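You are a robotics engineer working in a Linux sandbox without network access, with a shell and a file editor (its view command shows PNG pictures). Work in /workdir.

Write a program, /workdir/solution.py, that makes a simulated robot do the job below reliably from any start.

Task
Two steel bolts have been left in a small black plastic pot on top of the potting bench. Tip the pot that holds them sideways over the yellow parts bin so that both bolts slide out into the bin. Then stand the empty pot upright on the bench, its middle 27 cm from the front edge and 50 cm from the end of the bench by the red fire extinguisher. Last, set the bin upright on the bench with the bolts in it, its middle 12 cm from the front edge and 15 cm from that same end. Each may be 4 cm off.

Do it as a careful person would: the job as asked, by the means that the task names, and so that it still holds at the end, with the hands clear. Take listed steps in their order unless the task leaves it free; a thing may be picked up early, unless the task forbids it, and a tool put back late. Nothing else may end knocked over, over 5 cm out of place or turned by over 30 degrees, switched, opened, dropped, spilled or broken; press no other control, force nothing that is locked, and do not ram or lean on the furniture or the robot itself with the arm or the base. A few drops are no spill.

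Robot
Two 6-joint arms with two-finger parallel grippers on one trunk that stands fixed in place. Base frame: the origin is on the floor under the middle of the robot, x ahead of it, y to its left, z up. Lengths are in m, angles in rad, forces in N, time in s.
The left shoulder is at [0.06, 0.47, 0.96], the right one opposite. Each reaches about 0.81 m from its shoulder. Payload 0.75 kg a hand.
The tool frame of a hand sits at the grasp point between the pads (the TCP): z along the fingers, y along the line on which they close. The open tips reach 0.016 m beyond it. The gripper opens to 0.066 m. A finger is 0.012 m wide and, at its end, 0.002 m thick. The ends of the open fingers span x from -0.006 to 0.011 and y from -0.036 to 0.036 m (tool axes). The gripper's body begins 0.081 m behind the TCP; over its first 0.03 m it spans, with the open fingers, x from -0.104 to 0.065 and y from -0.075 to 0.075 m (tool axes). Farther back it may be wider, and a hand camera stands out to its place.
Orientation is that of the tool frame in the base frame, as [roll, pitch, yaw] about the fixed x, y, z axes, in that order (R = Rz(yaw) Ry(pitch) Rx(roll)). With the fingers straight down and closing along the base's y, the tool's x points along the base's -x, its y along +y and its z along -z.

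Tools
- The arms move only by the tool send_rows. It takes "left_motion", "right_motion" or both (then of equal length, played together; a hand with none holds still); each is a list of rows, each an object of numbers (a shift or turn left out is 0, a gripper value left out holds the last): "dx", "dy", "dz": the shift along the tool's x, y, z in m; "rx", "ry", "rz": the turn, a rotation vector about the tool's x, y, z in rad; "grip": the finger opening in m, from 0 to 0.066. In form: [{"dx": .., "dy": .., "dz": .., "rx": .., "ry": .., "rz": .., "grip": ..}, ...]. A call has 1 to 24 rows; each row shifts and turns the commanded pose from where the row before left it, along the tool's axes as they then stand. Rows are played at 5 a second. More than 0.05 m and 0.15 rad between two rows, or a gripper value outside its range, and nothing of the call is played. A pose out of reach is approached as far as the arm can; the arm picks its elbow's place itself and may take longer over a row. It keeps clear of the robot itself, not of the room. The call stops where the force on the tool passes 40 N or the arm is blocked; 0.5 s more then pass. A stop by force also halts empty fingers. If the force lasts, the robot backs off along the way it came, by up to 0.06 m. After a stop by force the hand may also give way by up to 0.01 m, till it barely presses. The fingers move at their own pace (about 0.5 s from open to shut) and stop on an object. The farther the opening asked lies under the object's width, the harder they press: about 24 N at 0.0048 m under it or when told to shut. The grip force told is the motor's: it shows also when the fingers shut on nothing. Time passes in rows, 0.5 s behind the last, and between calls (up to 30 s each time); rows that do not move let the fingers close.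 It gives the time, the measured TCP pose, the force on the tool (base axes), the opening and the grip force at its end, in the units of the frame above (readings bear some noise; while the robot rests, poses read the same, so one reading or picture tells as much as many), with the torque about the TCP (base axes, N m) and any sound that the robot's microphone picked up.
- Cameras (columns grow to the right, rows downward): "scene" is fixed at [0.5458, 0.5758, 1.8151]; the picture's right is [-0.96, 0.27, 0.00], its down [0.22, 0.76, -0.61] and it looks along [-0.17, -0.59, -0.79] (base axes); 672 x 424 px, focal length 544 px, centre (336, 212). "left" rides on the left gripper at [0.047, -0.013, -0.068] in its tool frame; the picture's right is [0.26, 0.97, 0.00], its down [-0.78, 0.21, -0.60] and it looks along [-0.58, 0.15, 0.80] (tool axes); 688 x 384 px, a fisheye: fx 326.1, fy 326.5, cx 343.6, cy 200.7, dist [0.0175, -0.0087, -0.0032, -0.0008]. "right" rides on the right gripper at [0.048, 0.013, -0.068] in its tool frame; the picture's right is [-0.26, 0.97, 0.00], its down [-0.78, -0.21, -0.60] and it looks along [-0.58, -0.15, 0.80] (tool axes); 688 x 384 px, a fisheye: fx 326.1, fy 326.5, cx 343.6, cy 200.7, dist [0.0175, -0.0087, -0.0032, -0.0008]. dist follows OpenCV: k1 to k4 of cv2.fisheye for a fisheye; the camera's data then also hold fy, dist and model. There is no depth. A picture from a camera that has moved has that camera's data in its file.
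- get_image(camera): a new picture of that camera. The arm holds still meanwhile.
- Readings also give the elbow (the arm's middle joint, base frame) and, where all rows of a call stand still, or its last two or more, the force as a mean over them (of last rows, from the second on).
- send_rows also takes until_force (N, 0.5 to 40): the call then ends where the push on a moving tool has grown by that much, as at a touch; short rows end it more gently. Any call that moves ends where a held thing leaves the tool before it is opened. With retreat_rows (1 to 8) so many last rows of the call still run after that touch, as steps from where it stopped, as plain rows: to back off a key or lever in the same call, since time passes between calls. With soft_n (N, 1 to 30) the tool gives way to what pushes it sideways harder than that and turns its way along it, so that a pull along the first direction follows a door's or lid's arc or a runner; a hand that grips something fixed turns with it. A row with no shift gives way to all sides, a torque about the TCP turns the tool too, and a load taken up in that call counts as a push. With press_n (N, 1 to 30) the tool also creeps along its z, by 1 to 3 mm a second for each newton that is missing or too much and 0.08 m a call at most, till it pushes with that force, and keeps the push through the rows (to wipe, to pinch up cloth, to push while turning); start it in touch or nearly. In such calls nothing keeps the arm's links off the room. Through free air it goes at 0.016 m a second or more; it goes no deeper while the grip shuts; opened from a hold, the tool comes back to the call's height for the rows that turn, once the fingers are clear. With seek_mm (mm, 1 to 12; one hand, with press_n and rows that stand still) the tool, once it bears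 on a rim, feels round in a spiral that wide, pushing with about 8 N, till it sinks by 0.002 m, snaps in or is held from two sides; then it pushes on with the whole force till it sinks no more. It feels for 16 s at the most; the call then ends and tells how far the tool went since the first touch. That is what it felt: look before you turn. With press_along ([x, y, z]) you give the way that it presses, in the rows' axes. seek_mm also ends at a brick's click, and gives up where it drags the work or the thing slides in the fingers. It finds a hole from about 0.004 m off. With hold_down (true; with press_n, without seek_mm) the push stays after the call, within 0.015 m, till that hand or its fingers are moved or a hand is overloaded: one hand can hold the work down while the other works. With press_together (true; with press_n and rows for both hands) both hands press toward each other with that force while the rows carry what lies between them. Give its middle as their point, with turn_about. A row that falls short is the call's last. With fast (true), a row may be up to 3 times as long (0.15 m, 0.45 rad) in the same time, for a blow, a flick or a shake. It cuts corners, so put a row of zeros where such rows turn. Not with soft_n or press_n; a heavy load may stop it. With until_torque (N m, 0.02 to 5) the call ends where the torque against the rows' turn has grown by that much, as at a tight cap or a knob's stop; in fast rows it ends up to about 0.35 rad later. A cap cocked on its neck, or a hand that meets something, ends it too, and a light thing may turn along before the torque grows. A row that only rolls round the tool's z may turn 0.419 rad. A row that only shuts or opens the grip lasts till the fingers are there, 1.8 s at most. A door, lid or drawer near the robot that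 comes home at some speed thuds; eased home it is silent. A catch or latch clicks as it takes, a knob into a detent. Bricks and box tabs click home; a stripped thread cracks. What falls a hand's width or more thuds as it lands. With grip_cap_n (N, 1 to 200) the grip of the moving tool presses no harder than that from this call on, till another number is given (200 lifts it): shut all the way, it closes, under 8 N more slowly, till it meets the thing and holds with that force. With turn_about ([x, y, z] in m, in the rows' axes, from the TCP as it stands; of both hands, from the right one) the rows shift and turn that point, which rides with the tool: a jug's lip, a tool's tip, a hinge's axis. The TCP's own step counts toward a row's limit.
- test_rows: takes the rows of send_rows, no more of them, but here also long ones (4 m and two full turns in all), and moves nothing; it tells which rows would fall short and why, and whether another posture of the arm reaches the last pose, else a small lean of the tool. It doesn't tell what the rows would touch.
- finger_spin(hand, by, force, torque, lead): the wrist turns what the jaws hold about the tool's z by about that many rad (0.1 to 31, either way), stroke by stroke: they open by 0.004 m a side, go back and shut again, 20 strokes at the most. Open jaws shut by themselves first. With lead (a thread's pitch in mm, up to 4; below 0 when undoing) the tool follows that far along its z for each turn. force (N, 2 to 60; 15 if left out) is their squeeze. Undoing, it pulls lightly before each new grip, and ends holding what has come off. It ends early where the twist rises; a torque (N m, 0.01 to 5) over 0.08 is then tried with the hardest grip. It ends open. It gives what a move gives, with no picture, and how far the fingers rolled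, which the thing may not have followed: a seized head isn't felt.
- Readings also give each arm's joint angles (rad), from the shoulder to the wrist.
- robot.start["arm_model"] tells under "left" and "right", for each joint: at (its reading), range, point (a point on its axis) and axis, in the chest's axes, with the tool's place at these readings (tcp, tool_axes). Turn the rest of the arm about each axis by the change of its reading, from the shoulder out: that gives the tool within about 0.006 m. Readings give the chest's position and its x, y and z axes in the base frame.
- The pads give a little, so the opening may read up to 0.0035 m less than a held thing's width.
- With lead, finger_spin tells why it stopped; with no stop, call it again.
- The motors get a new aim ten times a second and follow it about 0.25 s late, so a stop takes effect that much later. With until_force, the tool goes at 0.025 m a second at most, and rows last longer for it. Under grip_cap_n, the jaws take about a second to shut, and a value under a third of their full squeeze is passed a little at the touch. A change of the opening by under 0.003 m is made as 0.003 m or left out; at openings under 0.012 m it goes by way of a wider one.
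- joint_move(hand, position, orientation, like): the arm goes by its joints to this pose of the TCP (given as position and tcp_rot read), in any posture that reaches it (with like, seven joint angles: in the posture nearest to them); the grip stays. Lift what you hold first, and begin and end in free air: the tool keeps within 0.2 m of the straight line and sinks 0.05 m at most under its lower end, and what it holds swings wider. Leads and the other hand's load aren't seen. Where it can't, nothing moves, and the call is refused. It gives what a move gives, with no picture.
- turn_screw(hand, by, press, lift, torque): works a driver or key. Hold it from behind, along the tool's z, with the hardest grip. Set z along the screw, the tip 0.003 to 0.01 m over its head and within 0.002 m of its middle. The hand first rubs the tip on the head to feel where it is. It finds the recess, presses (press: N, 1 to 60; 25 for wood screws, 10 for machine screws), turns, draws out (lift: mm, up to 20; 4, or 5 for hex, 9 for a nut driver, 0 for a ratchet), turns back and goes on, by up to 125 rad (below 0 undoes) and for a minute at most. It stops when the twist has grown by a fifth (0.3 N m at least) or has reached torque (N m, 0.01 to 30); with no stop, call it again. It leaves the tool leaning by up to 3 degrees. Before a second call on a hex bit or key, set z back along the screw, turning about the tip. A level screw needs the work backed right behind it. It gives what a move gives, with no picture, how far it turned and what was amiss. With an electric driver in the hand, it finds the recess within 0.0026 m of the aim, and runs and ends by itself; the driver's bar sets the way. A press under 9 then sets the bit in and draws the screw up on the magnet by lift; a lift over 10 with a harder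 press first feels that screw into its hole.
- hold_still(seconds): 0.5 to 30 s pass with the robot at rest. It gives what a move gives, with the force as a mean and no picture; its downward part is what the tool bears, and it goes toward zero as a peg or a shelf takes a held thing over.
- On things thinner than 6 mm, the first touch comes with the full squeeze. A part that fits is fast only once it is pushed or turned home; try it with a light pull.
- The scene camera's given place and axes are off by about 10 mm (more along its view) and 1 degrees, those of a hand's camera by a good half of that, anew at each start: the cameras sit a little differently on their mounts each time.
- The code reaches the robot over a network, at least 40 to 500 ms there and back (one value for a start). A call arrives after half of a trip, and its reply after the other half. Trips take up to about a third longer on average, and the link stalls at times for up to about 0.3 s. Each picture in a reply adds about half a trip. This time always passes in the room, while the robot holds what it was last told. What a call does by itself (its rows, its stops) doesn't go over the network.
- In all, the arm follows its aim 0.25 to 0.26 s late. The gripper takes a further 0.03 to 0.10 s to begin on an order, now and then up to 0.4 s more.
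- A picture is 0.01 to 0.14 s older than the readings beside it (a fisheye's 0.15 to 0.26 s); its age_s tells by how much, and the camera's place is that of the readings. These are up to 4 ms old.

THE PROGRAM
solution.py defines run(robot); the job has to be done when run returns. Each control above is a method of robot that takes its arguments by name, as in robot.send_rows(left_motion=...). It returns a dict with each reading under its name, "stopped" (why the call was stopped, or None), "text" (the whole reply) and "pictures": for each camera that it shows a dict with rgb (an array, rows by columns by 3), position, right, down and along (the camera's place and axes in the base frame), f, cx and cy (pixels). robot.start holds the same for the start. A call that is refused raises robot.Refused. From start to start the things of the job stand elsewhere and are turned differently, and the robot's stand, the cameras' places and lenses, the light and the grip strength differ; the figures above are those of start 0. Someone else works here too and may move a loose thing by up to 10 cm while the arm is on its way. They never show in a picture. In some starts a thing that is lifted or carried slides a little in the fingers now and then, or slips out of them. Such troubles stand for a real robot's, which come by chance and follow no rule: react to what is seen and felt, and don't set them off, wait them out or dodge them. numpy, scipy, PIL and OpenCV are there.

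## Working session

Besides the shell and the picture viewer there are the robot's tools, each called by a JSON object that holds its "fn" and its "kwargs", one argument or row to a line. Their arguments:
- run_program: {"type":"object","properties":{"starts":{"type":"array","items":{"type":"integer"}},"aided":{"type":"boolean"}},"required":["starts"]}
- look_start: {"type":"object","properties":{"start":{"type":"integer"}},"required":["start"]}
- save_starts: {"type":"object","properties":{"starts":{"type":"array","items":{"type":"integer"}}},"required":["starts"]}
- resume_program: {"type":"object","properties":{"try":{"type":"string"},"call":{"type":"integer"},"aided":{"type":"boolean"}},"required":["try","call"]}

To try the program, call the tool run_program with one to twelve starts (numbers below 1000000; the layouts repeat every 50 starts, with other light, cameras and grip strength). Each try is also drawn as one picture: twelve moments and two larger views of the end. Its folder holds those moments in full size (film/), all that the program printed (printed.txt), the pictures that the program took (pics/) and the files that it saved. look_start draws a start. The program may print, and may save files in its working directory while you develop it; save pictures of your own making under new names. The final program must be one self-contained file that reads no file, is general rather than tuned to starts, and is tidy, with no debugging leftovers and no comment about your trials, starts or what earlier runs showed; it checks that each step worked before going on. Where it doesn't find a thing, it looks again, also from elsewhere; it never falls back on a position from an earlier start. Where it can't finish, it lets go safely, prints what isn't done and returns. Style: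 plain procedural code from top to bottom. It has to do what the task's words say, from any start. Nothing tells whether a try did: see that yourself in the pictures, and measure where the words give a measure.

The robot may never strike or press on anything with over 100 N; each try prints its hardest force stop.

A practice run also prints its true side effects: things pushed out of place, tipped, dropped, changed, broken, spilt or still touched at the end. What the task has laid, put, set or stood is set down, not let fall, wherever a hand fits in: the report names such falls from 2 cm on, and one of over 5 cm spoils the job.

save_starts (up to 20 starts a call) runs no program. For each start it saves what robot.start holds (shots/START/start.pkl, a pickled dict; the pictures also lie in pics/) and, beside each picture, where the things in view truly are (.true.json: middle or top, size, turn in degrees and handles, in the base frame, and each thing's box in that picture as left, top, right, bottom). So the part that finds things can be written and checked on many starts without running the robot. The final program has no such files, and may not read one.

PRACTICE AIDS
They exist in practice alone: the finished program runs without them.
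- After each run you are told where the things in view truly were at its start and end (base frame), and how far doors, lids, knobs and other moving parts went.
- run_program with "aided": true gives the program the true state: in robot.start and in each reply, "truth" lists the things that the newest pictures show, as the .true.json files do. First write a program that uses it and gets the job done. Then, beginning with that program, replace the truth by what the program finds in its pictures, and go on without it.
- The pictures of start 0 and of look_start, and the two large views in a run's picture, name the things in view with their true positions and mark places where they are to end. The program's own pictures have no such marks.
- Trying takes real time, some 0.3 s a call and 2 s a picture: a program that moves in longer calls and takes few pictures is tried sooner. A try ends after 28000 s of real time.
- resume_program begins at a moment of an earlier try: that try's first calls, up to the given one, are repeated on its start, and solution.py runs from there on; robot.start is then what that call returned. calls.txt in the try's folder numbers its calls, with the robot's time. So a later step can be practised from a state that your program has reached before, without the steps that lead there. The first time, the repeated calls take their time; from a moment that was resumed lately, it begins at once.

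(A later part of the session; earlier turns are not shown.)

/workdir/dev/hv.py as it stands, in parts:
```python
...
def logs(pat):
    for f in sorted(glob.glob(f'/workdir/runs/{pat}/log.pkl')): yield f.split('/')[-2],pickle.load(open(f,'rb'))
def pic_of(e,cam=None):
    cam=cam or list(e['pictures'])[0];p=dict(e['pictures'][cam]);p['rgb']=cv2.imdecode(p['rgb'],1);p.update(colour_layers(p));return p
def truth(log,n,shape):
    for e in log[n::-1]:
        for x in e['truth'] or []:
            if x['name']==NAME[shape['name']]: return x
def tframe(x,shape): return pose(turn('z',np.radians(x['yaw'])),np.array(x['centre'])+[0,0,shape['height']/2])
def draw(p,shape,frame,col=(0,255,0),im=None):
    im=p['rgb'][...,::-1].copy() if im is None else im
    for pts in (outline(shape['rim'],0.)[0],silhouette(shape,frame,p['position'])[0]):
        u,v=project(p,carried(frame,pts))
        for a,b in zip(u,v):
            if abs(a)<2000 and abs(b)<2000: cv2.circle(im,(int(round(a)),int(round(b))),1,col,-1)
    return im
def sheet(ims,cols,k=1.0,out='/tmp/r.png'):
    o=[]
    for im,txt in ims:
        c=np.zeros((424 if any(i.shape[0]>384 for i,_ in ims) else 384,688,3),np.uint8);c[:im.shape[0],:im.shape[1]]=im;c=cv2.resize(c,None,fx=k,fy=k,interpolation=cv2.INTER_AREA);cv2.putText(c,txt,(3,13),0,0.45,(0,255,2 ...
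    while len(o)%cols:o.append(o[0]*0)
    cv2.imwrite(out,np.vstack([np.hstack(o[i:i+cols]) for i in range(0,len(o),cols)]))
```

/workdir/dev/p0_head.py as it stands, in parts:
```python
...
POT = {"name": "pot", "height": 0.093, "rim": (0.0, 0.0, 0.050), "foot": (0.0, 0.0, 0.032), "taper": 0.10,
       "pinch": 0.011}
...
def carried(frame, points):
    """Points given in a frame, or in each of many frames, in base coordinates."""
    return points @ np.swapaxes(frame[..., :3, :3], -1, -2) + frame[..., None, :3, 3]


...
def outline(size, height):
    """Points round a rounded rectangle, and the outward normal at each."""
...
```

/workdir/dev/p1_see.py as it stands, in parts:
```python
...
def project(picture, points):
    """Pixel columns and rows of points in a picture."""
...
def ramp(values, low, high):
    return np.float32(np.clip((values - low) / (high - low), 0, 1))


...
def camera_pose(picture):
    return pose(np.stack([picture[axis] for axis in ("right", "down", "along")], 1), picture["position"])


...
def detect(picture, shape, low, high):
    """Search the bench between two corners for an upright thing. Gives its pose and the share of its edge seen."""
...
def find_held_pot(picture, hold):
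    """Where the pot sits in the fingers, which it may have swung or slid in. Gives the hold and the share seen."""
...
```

View /tmp/r.png

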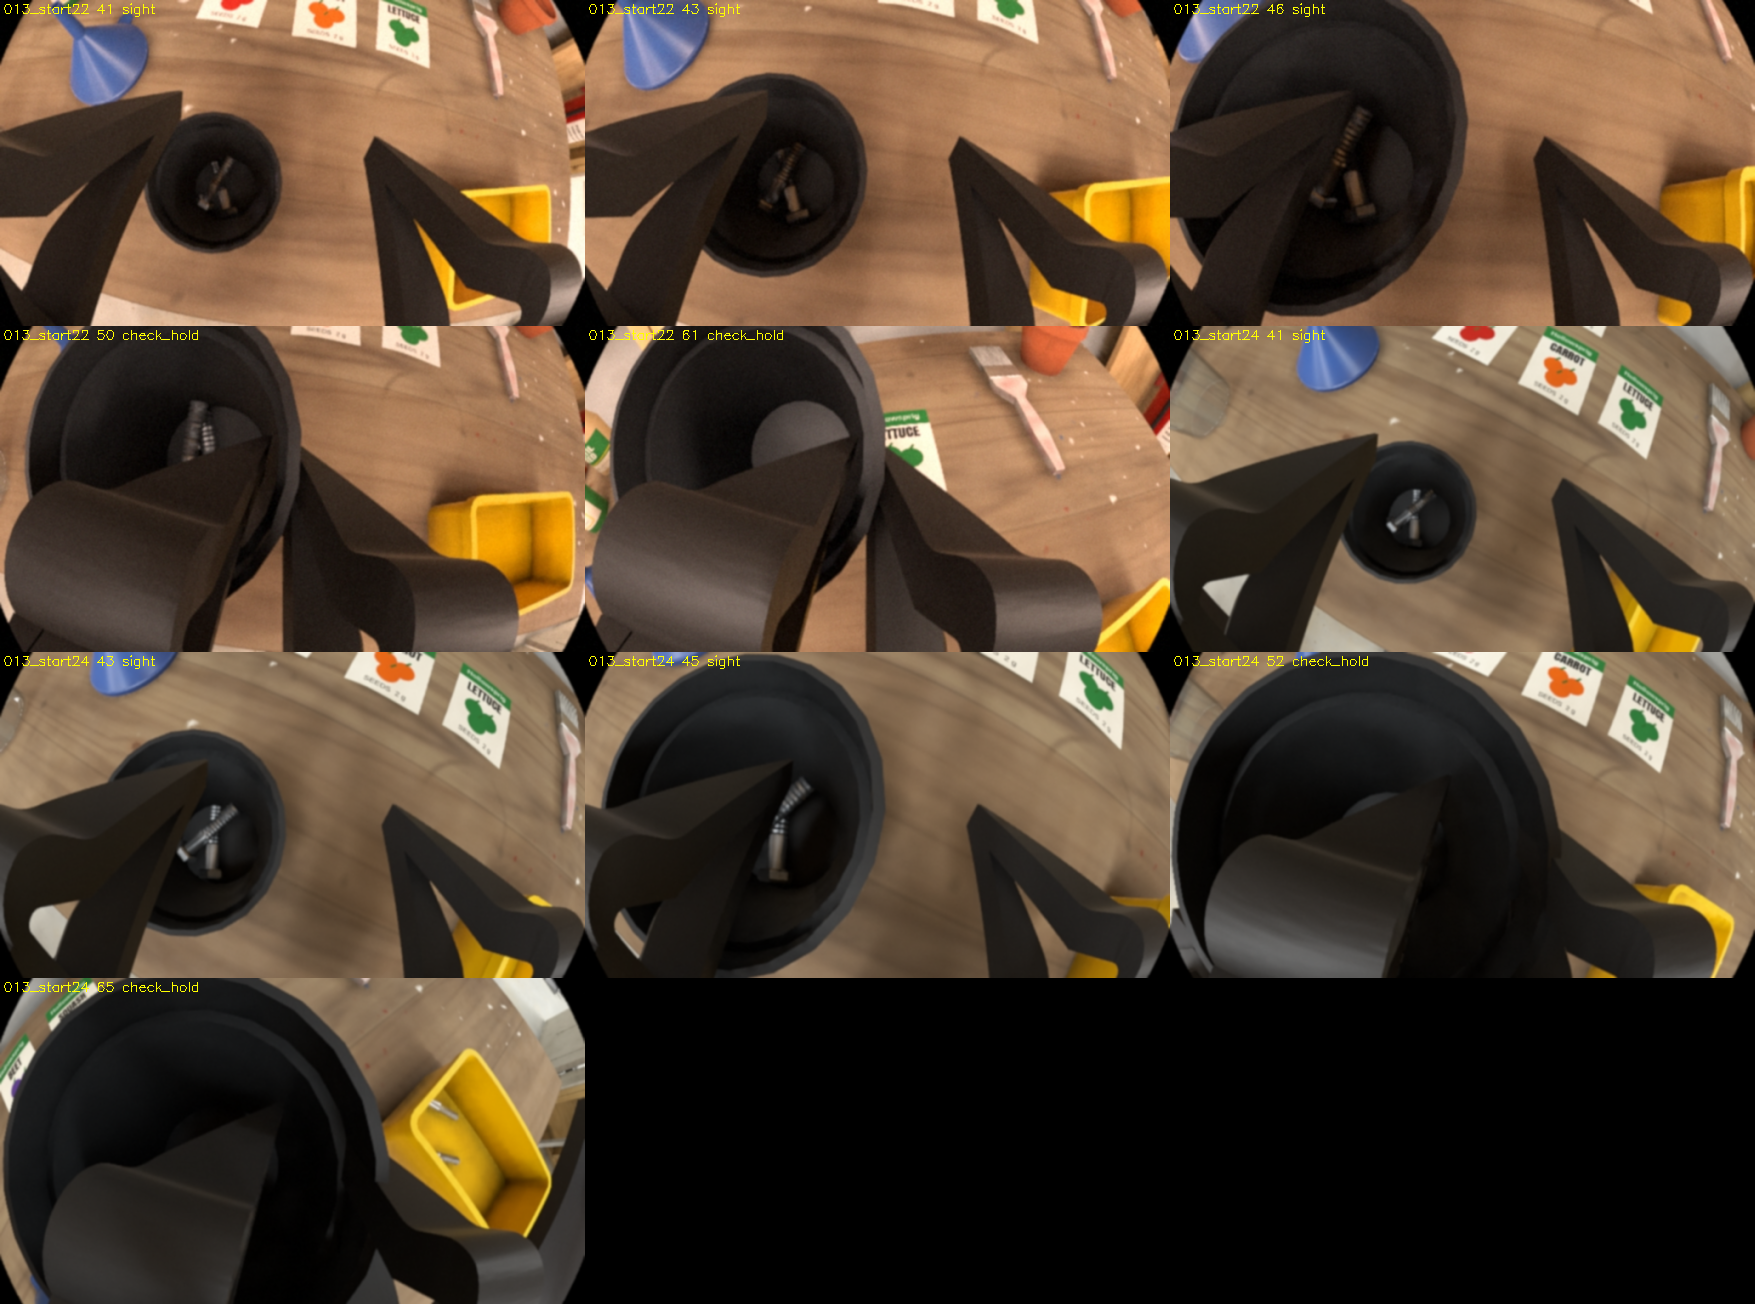

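```bash
cd /workdir; cat > dev/sg.py <<'E'
exec(open('/workdir/dev/hv.py').read())
def fixed(e,log):
    p=pic_of(e);cam=list(e['pictures'])[0]
    if cam!='scene':
        p['tool']=camera_pose(p)@np.linalg.inv(e['job']['lens'][cam]);p['position']=p['position']+p['tool'][:3,:3]@e['job']['mount'][cam][1]
    return p
if __name__=='__main__':
  for name,log in logs(sys.argv[1]):
    print(name)
    for e in log:
        if e['name']=='get_image' and 'left' in e['pictures']:
            p=fixed(e,log);t=tframe(truth(log,e['n'],POT),POT)
            if 'sight' in e['stack'] and 'move_bin' not in e['stack']:
                old=e['job']['pot'];f,s=detect(p,POT,old[:2,3]-.05,old[:2,3]+.05)
                if f is None: print('none');continue
                print('   sight',e['n'],'toolz',p['tool'][2,3].round(3),'err',(f[:3,3]-t[:3,3])*1000,'lean',np.degrees(f[:2,2]).round(1),'share',round(s,2),'mount',e['job']['mount']['left'][1]*1000)
            if 'check_hold' in e['stack']:
                h,s=find_held_pot(p,e['job']['load']['hold']);x=truth(log,e['n'],POT)
                print('   hold',e['n'],'r',np.linalg.norm(h[:2,3]).round(4),'depth',-h[2,3].round(4),'share',round(s,2),'w',e['reading']['left_gripper_width'],'tilt est',np.degrees(np.arccos((p['tool']@np.linalg.inv(h))[2,2])).round(0),'true',x['tilt'])
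        if 'set_grip' in e['stack'] and 'take' in e['stack'] and 'move_bin' not in e['stack']: print('   pinch z',e['reading']['left_position'][2],'w',e['reading']['left_gripper_width'],'tilt',truth(log,e['n'],POT)['tilt'])
E
python dev/sg.py '01[23]_*'
```

```text
012_start45
   sight 43 toolz 1.081 err [ -2.697   1.776 -10.842] lean [1.3 0.4] share 1.0 mount [  4.   -2.  -13.5]
   sight 45 toolz 1.011 err [  2.033   8.794 -12.281] lean [1.3 1.1] share 0.79 mount [  4.   -2.  -13.5]
   sight 49 toolz 0.953 err [ 5.007  9.901 -6.192] lean [ 1.1 -0.1] share 0.73 mount [  4.   -2.  -13.5]
   pinch z 0.9524 w 0.009 tilt 9
   sight 68 toolz 1.09 err [ -3.023   0.91  -10.165] lean [0.8 0.6] share 1.0 mount [  4.   -2.  -13.5]
   sight 71 toolz 1.006 err [ 1.507  7.553 -9.137] lean [0.8 0.8] share 0.81 mount [  4.   -2.  -13.5]
   sight 74 toolz 0.954 err [ 3.475  9.223 -5.577] lean [1.5 0.2] share 0.81 mount [  4.   -2.  -13.5]
   pinch z 0.9537 w 0.0087 tilt 9
   hold 80 r 0.0414 depth 0.0158 share 0.56 w 0.0081 tilt est 8.0 true 9
   hold 91 r 0.0413 depth 0.0162 share 0.58 w 0.0072 tilt est 4.0 true 4
012_start6
   sight 42 toolz 1.087 err [  2.626 -18.108   5.83 ] lean [-3.1  1.9] share 0.75 mount [ 0.   6.  -3.5]
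   sight 44 toolz 1.028 err [ -3.472 -17.988   0.362] lean [-3.1  2.1] share 0.73 mount [ 0.   6.  -3.5]
   sight 47 toolz 0.962 err [ -7.957 -15.121   1.877] lean [-2.   3.6] share 0.79 mount [ 0.   6.  -3.5]
   pinch z 0.9622 w 0.0089 tilt 4
   hold 53 r 0.0419 depth 0.0123 share 0.58 w 0.007 tilt est 7.0 true 8
   hold 64 r 0.0422 depth 0.0101 share 0.58 w 0.003 tilt est 12.0 true 6
013_start0
   sight 43 toolz 1.082 err [ -5.046   1.919 -19.629] lean [2.7 0.2] share 0.83 mount [-3. -1.  1.]
   sight 45 toolz 1.002 err [ -6.396  -5.189 -14.688] lean [ 1.1 -2.2] share 0.62 mount [-3. -1.  1.]
   sight 48 toolz 0.946 err [-10.002   2.684  -5.506] lean [-4.4  0.2] share 0.54 mount [-3. -1.  1.]
   pinch z 0.9646 w 0.0038 tilt 1
   hold 54 r 0.0423 depth 0.0068 share 0.46 w 0.0038 tilt est 7.0 true 1
   hold 65 r 0.0416 depth 0.0073 share 0.5 w 0.0019 tilt est 2.0 true 6
013_start22
   sight 41 toolz 1.086 err [ 1.765 -3.743 -1.886] lean [-0.7 -0.3] share 0.81 mount [-3.   7.   2.5]
   sight 43 toolz 1.02 err [-1.009 -3.712 -3.996] lean [-1.5 -1.6] share 0.71 mount [-3.   7.   2.5]
   sight 46 toolz 0.958 err [-4.056 -5.339 -2.585] lean [-1.3  0.3] share 0.49 mount [-3.   7.   2.5]
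   pinch z 0.9568 w 0.0127 tilt 7
   hold 50 r 0.0499 depth 0.0178 share 0.35 w 0.0062 tilt est 25.0 true 13
   hold 61 r 0.0499 depth 0.0204 share 0.4 w 0.0053 tilt est 3.0 true 36
013_start24
   sight 41 toolz 1.079 err [  3.341 -10.231  -7.808] lean [-0.1  0.3] share 0.77 mount [ 0.  -2.   4.5]
   sight 43 toolz 1.01 err [-1.23  -6.258 -9.001] lean [-0.1  1.4] share 0.73 mount [ 0.  -2.   4.5]
   sight 45 toolz 0.954 err [-2.361 -2.986 -8.487] lean [-0.4  2.2] share 0.72 mount [ 0.  -2.   4.5]
   pinch z 0.9449 w 0.0166 tilt 6
   hold 52 r 0.0343 depth 0.0219 share 0.38 w 0.0166 tilt est 5.0 true 6
   hold 65 r 0.0345 depth 0.0247 share 0.31 w 0.0141 tilt est 4.0 true 3
013_start3
   sight 41 toolz 1.088 err [4.003 2.586 2.144] lean [-2.1 -2. ] share 0.69 mount [  8.  -2. -10.]
   sight 43 toolz 1.024 err [ 3.042 -1.691  2.529] lean [-0.9 -1.7] share 0.77 mount [  8.  -2. -10.]
   sight 46 toolz 0.964 err [ 2.184 -6.127  2.852] lean [-0.8 -1.8] share 0.77 mount [  8.  -2. -10.]
   pinch z 0.9621 w 0.0112 tilt 4
   hold 50 r 0.0426 depth 0.0096 share 0.65 w 0.0076 tilt est 8.0 true 8
   hold 61 r 0.0433 depth 0.0086 share 0.71 w 0.0025 tilt est 9.0 true 8
013_start31
   sight 44 toolz 1.087 err [13.871  9.329 -9.626] lean [-0.3  0.7] share 1.0 mount [ 0. -2.  5.]
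   sight 46 toolz 1.013 err [ 8.007  0.553 -7.203] lean [-2.5 -4.3] share 0.62 mount [ 0. -2.  5.]
   sight 49 toolz 0.954 err [ 2.499 -3.297 -4.09 ] lean [-5.  -5.3] share 0.65 mount [ 0. -2.  5.]
   pinch z 0.9526 w 0.0115 tilt 11
   hold 55 r 0.0395 depth 0.0286 share 0.52 w 0.008 tilt est 16.0 true 15
   hold 57 r 0.0331 depth 0.0318 share 0.48 w 0.008 tilt est 4.0 true 7
   sight 81 toolz 1.082 err [ 11.148  10.068 -11.622] lean [-1.3 -0.9] share 0.94 mount [ 0. -2.  5.]
   sight 83 toolz 1.01 err [ 7.094  0.241 -7.301] lean [-2.8 -6.4] share 0.71 mount [ 0. -2.  5.]
   sight 86 toolz 0.955 err [ 1.764 -2.695 -3.24 ] lean [-5.4 -5.4] share 0.65 mount [ 0. -2.  5.]
   pinch z 0.9534 w 0.0115 tilt 10
   hold 92 r 0.0401 depth 0.0271 share 0.52 w 0.0077 tilt est 16.0 true 14
   hold 103 r 0.0408 depth 0.0224 share 0.52 w 0.0077 tilt est 4.0 true 9
013_start52
   sight 18 toolz 1.086 err [-6.977 -3.506 -5.177] lean [3.9 2. ] share 0.81 mount [1.    2.333 4.667]
   sight 20 toolz 1.016 err [-2.205 -0.82  -3.921] lean [2.6 3.2] share 0.79 mount [1.    2.333 4.667]
   sight 24 toolz 0.96 err [ 1.415 -0.806  2.901] lean [ 3.5 -2.4] share 0.54 mount [1.    2.333 4.667]
   pinch z 0.9627 w 0.0089 tilt 1
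   hold 30 r 0.0424 depth 0.0103 share 0.42 w 0.0078 tilt est 4.0 true 4
   hold 41 r 0.0426 depth 0.0076 share 0.62 w 0.0066 tilt est 7.0 true 10
013_start67
   sight 14 toolz 1.085 err [-3.942  1.673 -8.029] lean [3.  1.3] share 1.0 mount [ 3. -3. -8.]
   sight 16 toolz 1.013 err [-2.814  0.603 -6.356] lean [3.5 2.3] share 0.79 mount [ 3. -3. -8.]
   sight 19 toolz 0.957 err [-2.746 -0.978 -3.724] lean [ 2.  -1.6] share 0.65 mount [ 3. -3. -8.]
   pinch z 0.9563 w 0.0123 tilt 7
   hold 23 r 0.0419 depth 0.0119 share 0.44 w 0.0087 tilt est 3.0 true 5
   hold 34 r 0.0409 depth 0.0162 share 0.52 w 0.0084 tilt est 3.0 true 1
013_start71
   sight 18 toolz 1.085 err [ 1.197 -5.33   1.455] lean [-1.2  0.4] share 0.83 mount [-13.   3.   2.]
   sight 20 toolz 1.021 err [-3.201 -6.542  0.554] lean [-1.7 -1.5] share 0.73 mount [-13.   3.   2.]
   sight 23 toolz 0.962 err [-7.172 -7.891  0.129] lean [-0.6 -1.1] share 0.6 mount [-13.   3.   2.]
   pinch z 0.9613 w 0.0075 tilt 4
   hold 27 r 0.0426 depth 0.0128 share 0.27 w 0.0049 tilt est 8.0 true 9
   hold 38 r 0.0426 depth 0.0119 share 0.31 w 0.0029 tilt est 9.0 true 7
```

```bash
cd /workdir; python - <<'E'
exec(open('/workdir/dev/hv.py').read())
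for name,log in logs('013_start*'):
    print(name)
    for e,e2 in zip(log,log[1:]):
        if 'take' in e['stack'] and 'move_bin' not in e['stack'] and e['name']!='get_image':
            print('  ',e['n'],e['stack'][-2],'aim',e2['aim']['left'][:3,3],'meas',np.array(e['reading']['left_position']),'F',np.array(e['reading']['left_contact_force']),'w',e['reading']['left_gripper_width'],'tilt',truth(log,e['n'],POT)['tilt'])
E
```

```text
013_start0
   42 travel aim [0.536 0.247 1.082] meas [0.533 0.25  1.082] F [-11.    4.3  -1.4] w 0.0659 tilt 0
   44 take aim [0.521 0.239 0.999] meas [0.523 0.239 1.002] F [2.8 0.9 6.4] w 0.0659 tilt 0
   46 take aim [0.519 0.231 0.947] meas [0.522 0.229 0.951] F [ 2.9 -0.1  8.4] w 0.0659 tilt 0
   47 home_in aim [0.517 0.233 0.943] meas [0.519 0.23  0.946] F [ 3.7 -1.5  6.9] w 0.0659 tilt 6
   49 take aim [0.51  0.245 0.955] meas [0.511 0.241 0.942] F [13.9 -5.1 -4.3] w 0.0659 tilt 13
   50 home_in aim [0.511 0.246 0.972] meas [0.508 0.244 0.955] F [-0.8 -1.3 -8.8] w 0.0659 tilt 1
   51 home_in aim [0.516 0.244 0.976] meas [0.513 0.243 0.963] F [-6.3  0.8 -6.5] w 0.0659 tilt 0
   52 set_grip aim [0.516 0.244 0.976] meas [0.514 0.244 0.965] F [-5.7  0.7  0. ] w 0.0038 tilt 1
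013_start22
   39 travel aim [0.3  0.47 1.16] meas [0.458 0.292 1.091] F [-0.1  0.5  6. ] w 0.066 tilt 0
   40 travel aim [0.46  0.264 1.082] meas [0.46  0.267 1.086] F [1.2 0.1 6.1] w 0.066 tilt 0
   42 take aim [0.458 0.26  1.015] meas [0.46  0.262 1.02 ] F [ 0.8 -1.   7. ] w 0.066 tilt 0
   44 take aim [0.455 0.26  0.958] meas [0.458 0.261 0.964] F [ 0.9 -1.5  6.4] w 0.066 tilt 0
   45 home_in aim [0.453 0.258 0.952] meas [0.455 0.26  0.958] F [ 1.6 -0.8  5.9] w 0.066 tilt 0
   47 take aim [0.45  0.257 0.953] meas [0.453 0.257 0.957] F [ 6.7 -1.9  3.3] w 0.066 tilt 1
   48 set_grip aim [0.45  0.257 0.953] meas [0.452 0.257 0.957] F [2.3 0.9 5.4] w 0.0127 tilt 7
013_start24
   40 travel aim [0.522 0.196 1.082] meas [0.522 0.196 1.078] F [-8.8  7.9 -1.9] w 0.0655 tilt 0
   42 take aim [0.529 0.184 1.009] meas [0.529 0.185 1.01 ] F [ 1.2 -1.7  5. ] w 0.0655 tilt 0
   44 take aim [0.525 0.188 0.953] meas [0.526 0.187 0.954] F [ 2.3 -3.6  6.3] w 0.0655 tilt 0
   46 take aim [0.524 0.191 0.953] meas [0.526 0.189 0.95 ] F [ 6.6 -9.5  6.3] w 0.0655 tilt 3
   47 home_in aim [0.521 0.193 0.956] meas [0.524 0.192 0.946] F [ 9.1 -9.   1.3] w 0.0655 tilt 7
   48 home_in aim [0.521 0.192 0.963] meas [0.522 0.193 0.945] F [ 1.2  1.  -4.6] w 0.0655 tilt 7
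   49 set_grip aim [0.521 0.192 0.963] meas [0.522 0.193 0.945] F [ 6.5 -7.4  0.3] w 0.0166 tilt 6
013_start3
   39 travel aim [0.3  0.47 1.16] meas [0.456 0.288 1.091] F [1.3 0.9 6.4] w 0.0659 tilt 0
   40 travel aim [0.457 0.259 1.082] meas [0.455 0.261 1.088] F [ 1.5 -0.2  6.7] w 0.0659 tilt 0
   42 take aim [0.46  0.259 1.019] meas [0.458 0.258 1.024] F [-0.5 -2.2  6.1] w 0.0659 tilt 0
   44 take aim [0.459 0.255 0.964] meas [0.461 0.255 0.97 ] F [ 0.6 -0.6  4.9] w 0.0659 tilt 0
   45 home_in aim [0.457 0.254 0.958] meas [0.459 0.255 0.964] F [ 2.  -0.9  5.9] w 0.0659 tilt 0
   47 take aim [0.456 0.25  0.958] meas [0.457 0.251 0.962] F [-3.2  4.9  2.4] w 0.0659 tilt 0
   48 set_grip aim [0.456 0.25  0.958] meas [0.457 0.251 0.962] F [-1.8  2.   4.2] w 0.0112 tilt 4
013_start31
   42 travel aim [0.3  0.47 1.16] meas [0.47  0.2   1.087] F [-2.4  2.4  3.2] w 0.0661 tilt 0
   43 travel aim [0.467 0.182 1.082] meas [0.468 0.183 1.086] F [0.  0.8 5.6] w 0.0661 tilt 0
   45 take aim [0.479 0.178 1.007] meas [0.478 0.176 1.012] F [ 0.5 -1.2  5.5] w 0.0661 tilt 0
   47 take aim [0.473 0.169 0.954] meas [0.475 0.17  0.96 ] F [ 1.1 -1.2  6.2] w 0.0661 tilt 0
   48 home_in aim [0.471 0.168 0.949] meas [0.473 0.169 0.954] F [1.1 0.3 6.8] w 0.0661 tilt 0
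   50 take aim [0.466 0.164 0.952] meas [0.469 0.164 0.953] F [ 2.7 -1.3  0.9] w 0.0661 tilt 2
   51 home_in aim [0.465 0.165 0.957] meas [0.467 0.165 0.951] F [ 4.4 -3.  -1.2] w 0.0661 tilt 3
   52 home_in aim [0.466 0.166 0.963] meas [0.465 0.166 0.949] F [ 3.1 -2.5 -5.8] w 0.0661 tilt 5
   53 set_grip aim [0.466 0.166 0.963] meas [0.466 0.165 0.953] F [ 6.5 -9.8 -1.1] w 0.0115 tilt 11
   79 travel aim [0.3  0.47 1.16] meas [0.475 0.188 1.087] F [-5.3  5.7  0.4] w 0.0658 tilt 0
   80 travel aim [0.473 0.165 1.082] meas [0.474 0.169 1.081] F [-6.8  7.7 -1.2] w 0.0658 tilt 0
   82 take aim [0.481 0.163 1.005] meas [0.481 0.163 1.01 ] F [ 0.4 -1.2  7. ] w 0.0658 tilt 0
   84 take aim [0.477 0.153 0.954] meas [0.481 0.155 0.959] F [ 1.2 -1.7  7. ] w 0.0658 tilt 0
   85 home_in aim [0.474 0.15  0.949] meas [0.477 0.152 0.955] F [ 0.9 -1.   6.4] w 0.0658 tilt 0
   87 take aim [0.468 0.148 0.953] meas [0.473 0.149 0.954] F [ 4.8 -4.1  2.4] w 0.0658 tilt 1
   88 home_in aim [0.468 0.149 0.958] meas [0.471 0.15  0.952] F [ 8.4 -6.2 -0.1] w 0.0661 tilt 2
   89 home_in aim [0.468 0.149 0.964] meas [0.47  0.151 0.95 ] F [ 0.4  0.7 -5.7] w 0.0661 tilt 5
   90 set_grip aim [0.468 0.149 0.964] meas [0.469 0.149 0.953] F [ 2.8 -5.3 -0.2] w 0.0115 tilt 10
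013_start52
   17 travel aim [0.447 0.162 1.082] meas [0.448 0.165 1.086] F [ 2.3 -0.1  7.3] w 0.066 tilt 0
   19 take aim [0.445 0.153 1.011] meas [0.447 0.155 1.016] F [2.5 0.2 6.1] w 0.066 tilt 0
   21 take aim [0.45  0.156 0.958] meas [0.45  0.155 0.963] F [ 2.1 -2.5  6.4] w 0.066 tilt 0
   22 home_in aim [0.449 0.157 0.952] meas [0.45  0.155 0.961] F [ 2.1 -1.   9.4] w 0.066 tilt 0
   23 home_in aim [0.449 0.158 0.949] meas [0.45  0.155 0.96 ] F [ 2.3 -0.6 11.3] w 0.066 tilt 0
   25 take aim [0.452 0.158 0.956] meas [0.45  0.157 0.959] F [-13.3   6.2   2.8] w 0.066 tilt 2
   26 home_in aim [0.455 0.156 0.961] meas [0.453 0.157 0.96 ] F [-14.9   6.8  -0.6] w 0.066 tilt 0
   27 home_in aim [0.455 0.155 0.965] meas [0.454 0.157 0.962] F [-10.8   5.8  -1.9] w 0.066 tilt 0
   28 set_grip aim [0.455 0.155 0.965] meas [0.454 0.157 0.963] F [-7.6  6.2 -0.1] w 0.0089 tilt 1
013_start67
   13 travel aim [0.446 0.238 1.082] meas [0.445 0.238 1.086] F [1.4 0.6 6.9] w 0.066 tilt 0
   15 take aim [0.445 0.233 1.009] meas [0.445 0.235 1.014] F [2.5 1.1 7.8] w 0.066 tilt 0
   17 take aim [0.446 0.232 0.955] meas [0.446 0.233 0.96 ] F [2.8 0.2 6.9] w 0.066 tilt 0
   18 home_in aim [0.445 0.231 0.95 ] meas [0.446 0.232 0.957] F [1.1 1.6 8.7] w 0.066 tilt 0
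   20 set_grip aim [0.445 0.231 0.95 ] meas [0.446 0.231 0.956] F [-3.8  1.   8.3] w 0.0123 tilt 7
013_start71
   16 travel aim [0.3  0.47 1.16] meas [0.381 0.217 1.093] F [0.3 0.4 6.8] w 0.066 tilt 0
   17 travel aim [0.357 0.157 1.082] meas [0.357 0.159 1.085] F [-0.1  0.6  6.4] w 0.066 tilt 0
   19 take aim [0.35  0.156 1.018] meas [0.352 0.158 1.022] F [0.2 0.6 6.2] w 0.066 tilt 0
   21 take aim [0.346 0.154 0.962] meas [0.348 0.156 0.966] F [ 1.4 -0.2  5.7] w 0.066 tilt 0
   22 home_in aim [0.344 0.153 0.959] meas [0.346 0.155 0.962] F [0.3 0.1 6. ] w 0.066 tilt 0
   24 take aim [0.34  0.152 0.959] meas [0.342 0.151 0.962] F [1.2 0.9 5.5] w 0.066 tilt 0
   25 set_grip aim [0.34  0.152 0.959] meas [0.342 0.151 0.961] F [-0.6  1.9  5.4] w 0.0075 tilt 4
```

```bash
cd /workdir; python - <<'E'
__name__='x'
exec(open('/workdir/dev/sg.py').read())
ims=[]
for name,log in logs('01[23]_*'):
    for e in log:
        if e['name']=='get_image' and 'check_hold' in e['stack']:
            p=fixed(e,log);h,s=find_held_pot(p,e['job']['load']['hold']);x=truth(log,e['n'],POT)
            f=p['tool']@np.linalg.inv(h)
            im=draw(p,POT,f); im=np.uint8(255*(im/255.)**0.6)
            u,v=project(p,carried(f,outline(POT['foot'],-POT['height']+.003)[0]))
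            for a,b in zip(u,v): cv2.circle(im,(int(a),int(b)),1,(0,0,255),-1)
            ims.append((im,f"{name} {e['n']} s{s:.2f} est{np.degrees(np.arccos(f[2,2])):.0f} true{x['tilt']}"))
print(x)
sheet(ims[:24],4,0.7)
E
```

```text
{'name': 'nursery pot', 'centre': [0.544, 0.146, 1.015], 'size': [0.1, 0.1, 0.093], 'yaw': 12.0, 'tilt': 7, 'foot_top_z': [0.96, 1.07]}
```

View /tmp/r.png

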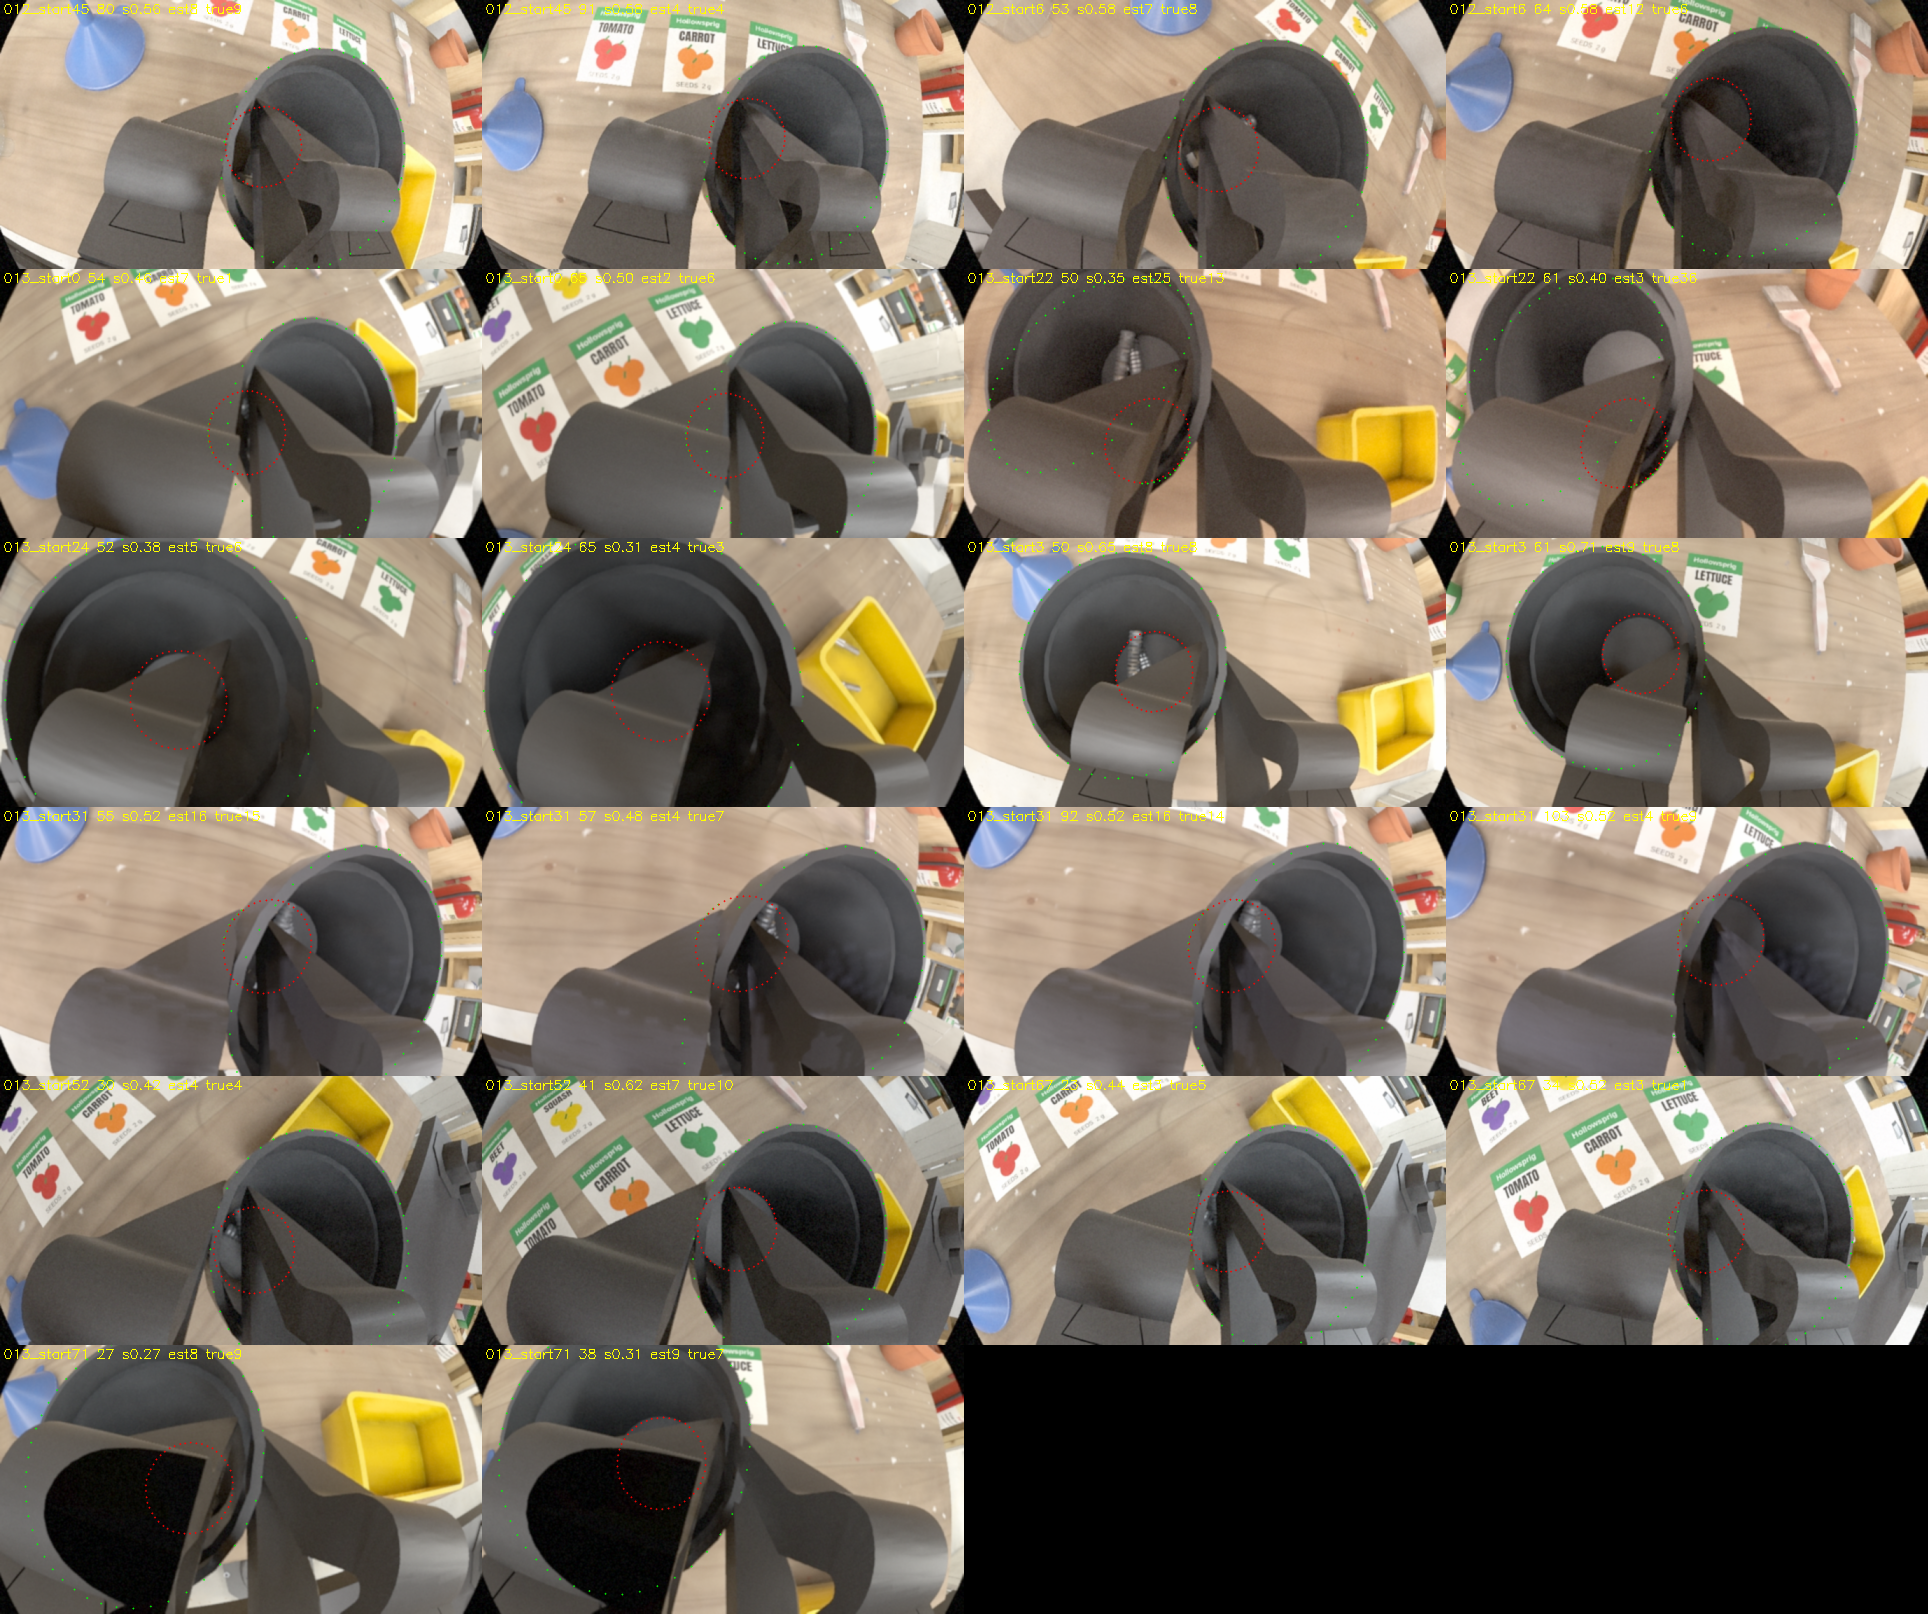

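```bash
cd /workdir; python - <<'E'
__name__='x'
exec(open('/workdir/dev/sg.py').read())
ims=[]
for name,log in logs('01[23]_*'):
    for e in log:
        if e['name']=='get_image' and 'check_hold' in e['stack']:
            p=fixed(e,log);rgb=p['rgb'];wood=p['wood']
            r,g,b=np.moveaxis(rgb,-1,0)
            warm=(r-b)/(r+12);ww=(wood[0]-wood[2])/(wood[0]+12)
            dark=rgb[(p['pot']>.9)&(r>20)]
            print(name,e['n'],wood,round(ww,2),np.median((dark[:,0]-dark[:,2])/(dark[:,0]+12)).round(2))
            grey=ramp(rgb.max(-1),1.0*wood[0],.8*wood[0])*ramp(warm,ww-.1,ww-.2)
            im=np.stack([np.maximum(grey,p['pot']),p['pot'],p['pot']],-1)
            ims.append((np.uint8(im*255),f"{name} {e['n']}"))
sheet(ims[:24],4,0.6)
E
```

```text
012_start45 80 [202.13  169.619 135.073] 0.31 0.12
012_start45 91 [196.793 165.088 132.926] 0.31 0.13
012_start6 53 [165.601 127.68   95.155] 0.4 0.17
012_start6 64 [170.256 135.727 103.328] 0.37 0.19
013_start0 54 [175.774 149.596 116.67 ] 0.31 0.13
013_start0 65 [181.621 157.055 130.307] 0.27 0.1
013_start22 50 [78.301 62.609 50.875] 0.3 0.25
013_start22 61 [120.58   97.098  79.981] 0.31 0.18
013_start24 52 [130. 100.  70.] 0.42 0.08
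013_start24 65 [159.67  135.124 105.929] 0.31 0.08
013_start3 50 [195.523 160.798 122.098] 0.35 0.13
013_start3 61 [176.687 146.472 115.137] 0.33 0.12
013_start31 55 [166.63  134.218 105.951] 0.34 0.07
013_start31 57 [160.555 128.727 101.508] 0.34 0.08
013_start31 92 [169.723 137.143 108.307] 0.34 0.07
013_start31 103 [169.236 137.461 109.749] 0.33 0.04
013_start52 30 [123.321 102.508  80.52 ] 0.32 0.09
013_start52 41 [128.986 110.446  90.732] 0.27 0.06
013_start67 23 [154.491 132.868 104.985] 0.3 0.06
013_start67 34 [188.354 166.426 142.026] 0.23 0.04
013_start71 27 [167.3   138.759 105.247] 0.35 0.14
013_start71 38 [160.161 134.636 104.849] 0.32 0.1
```

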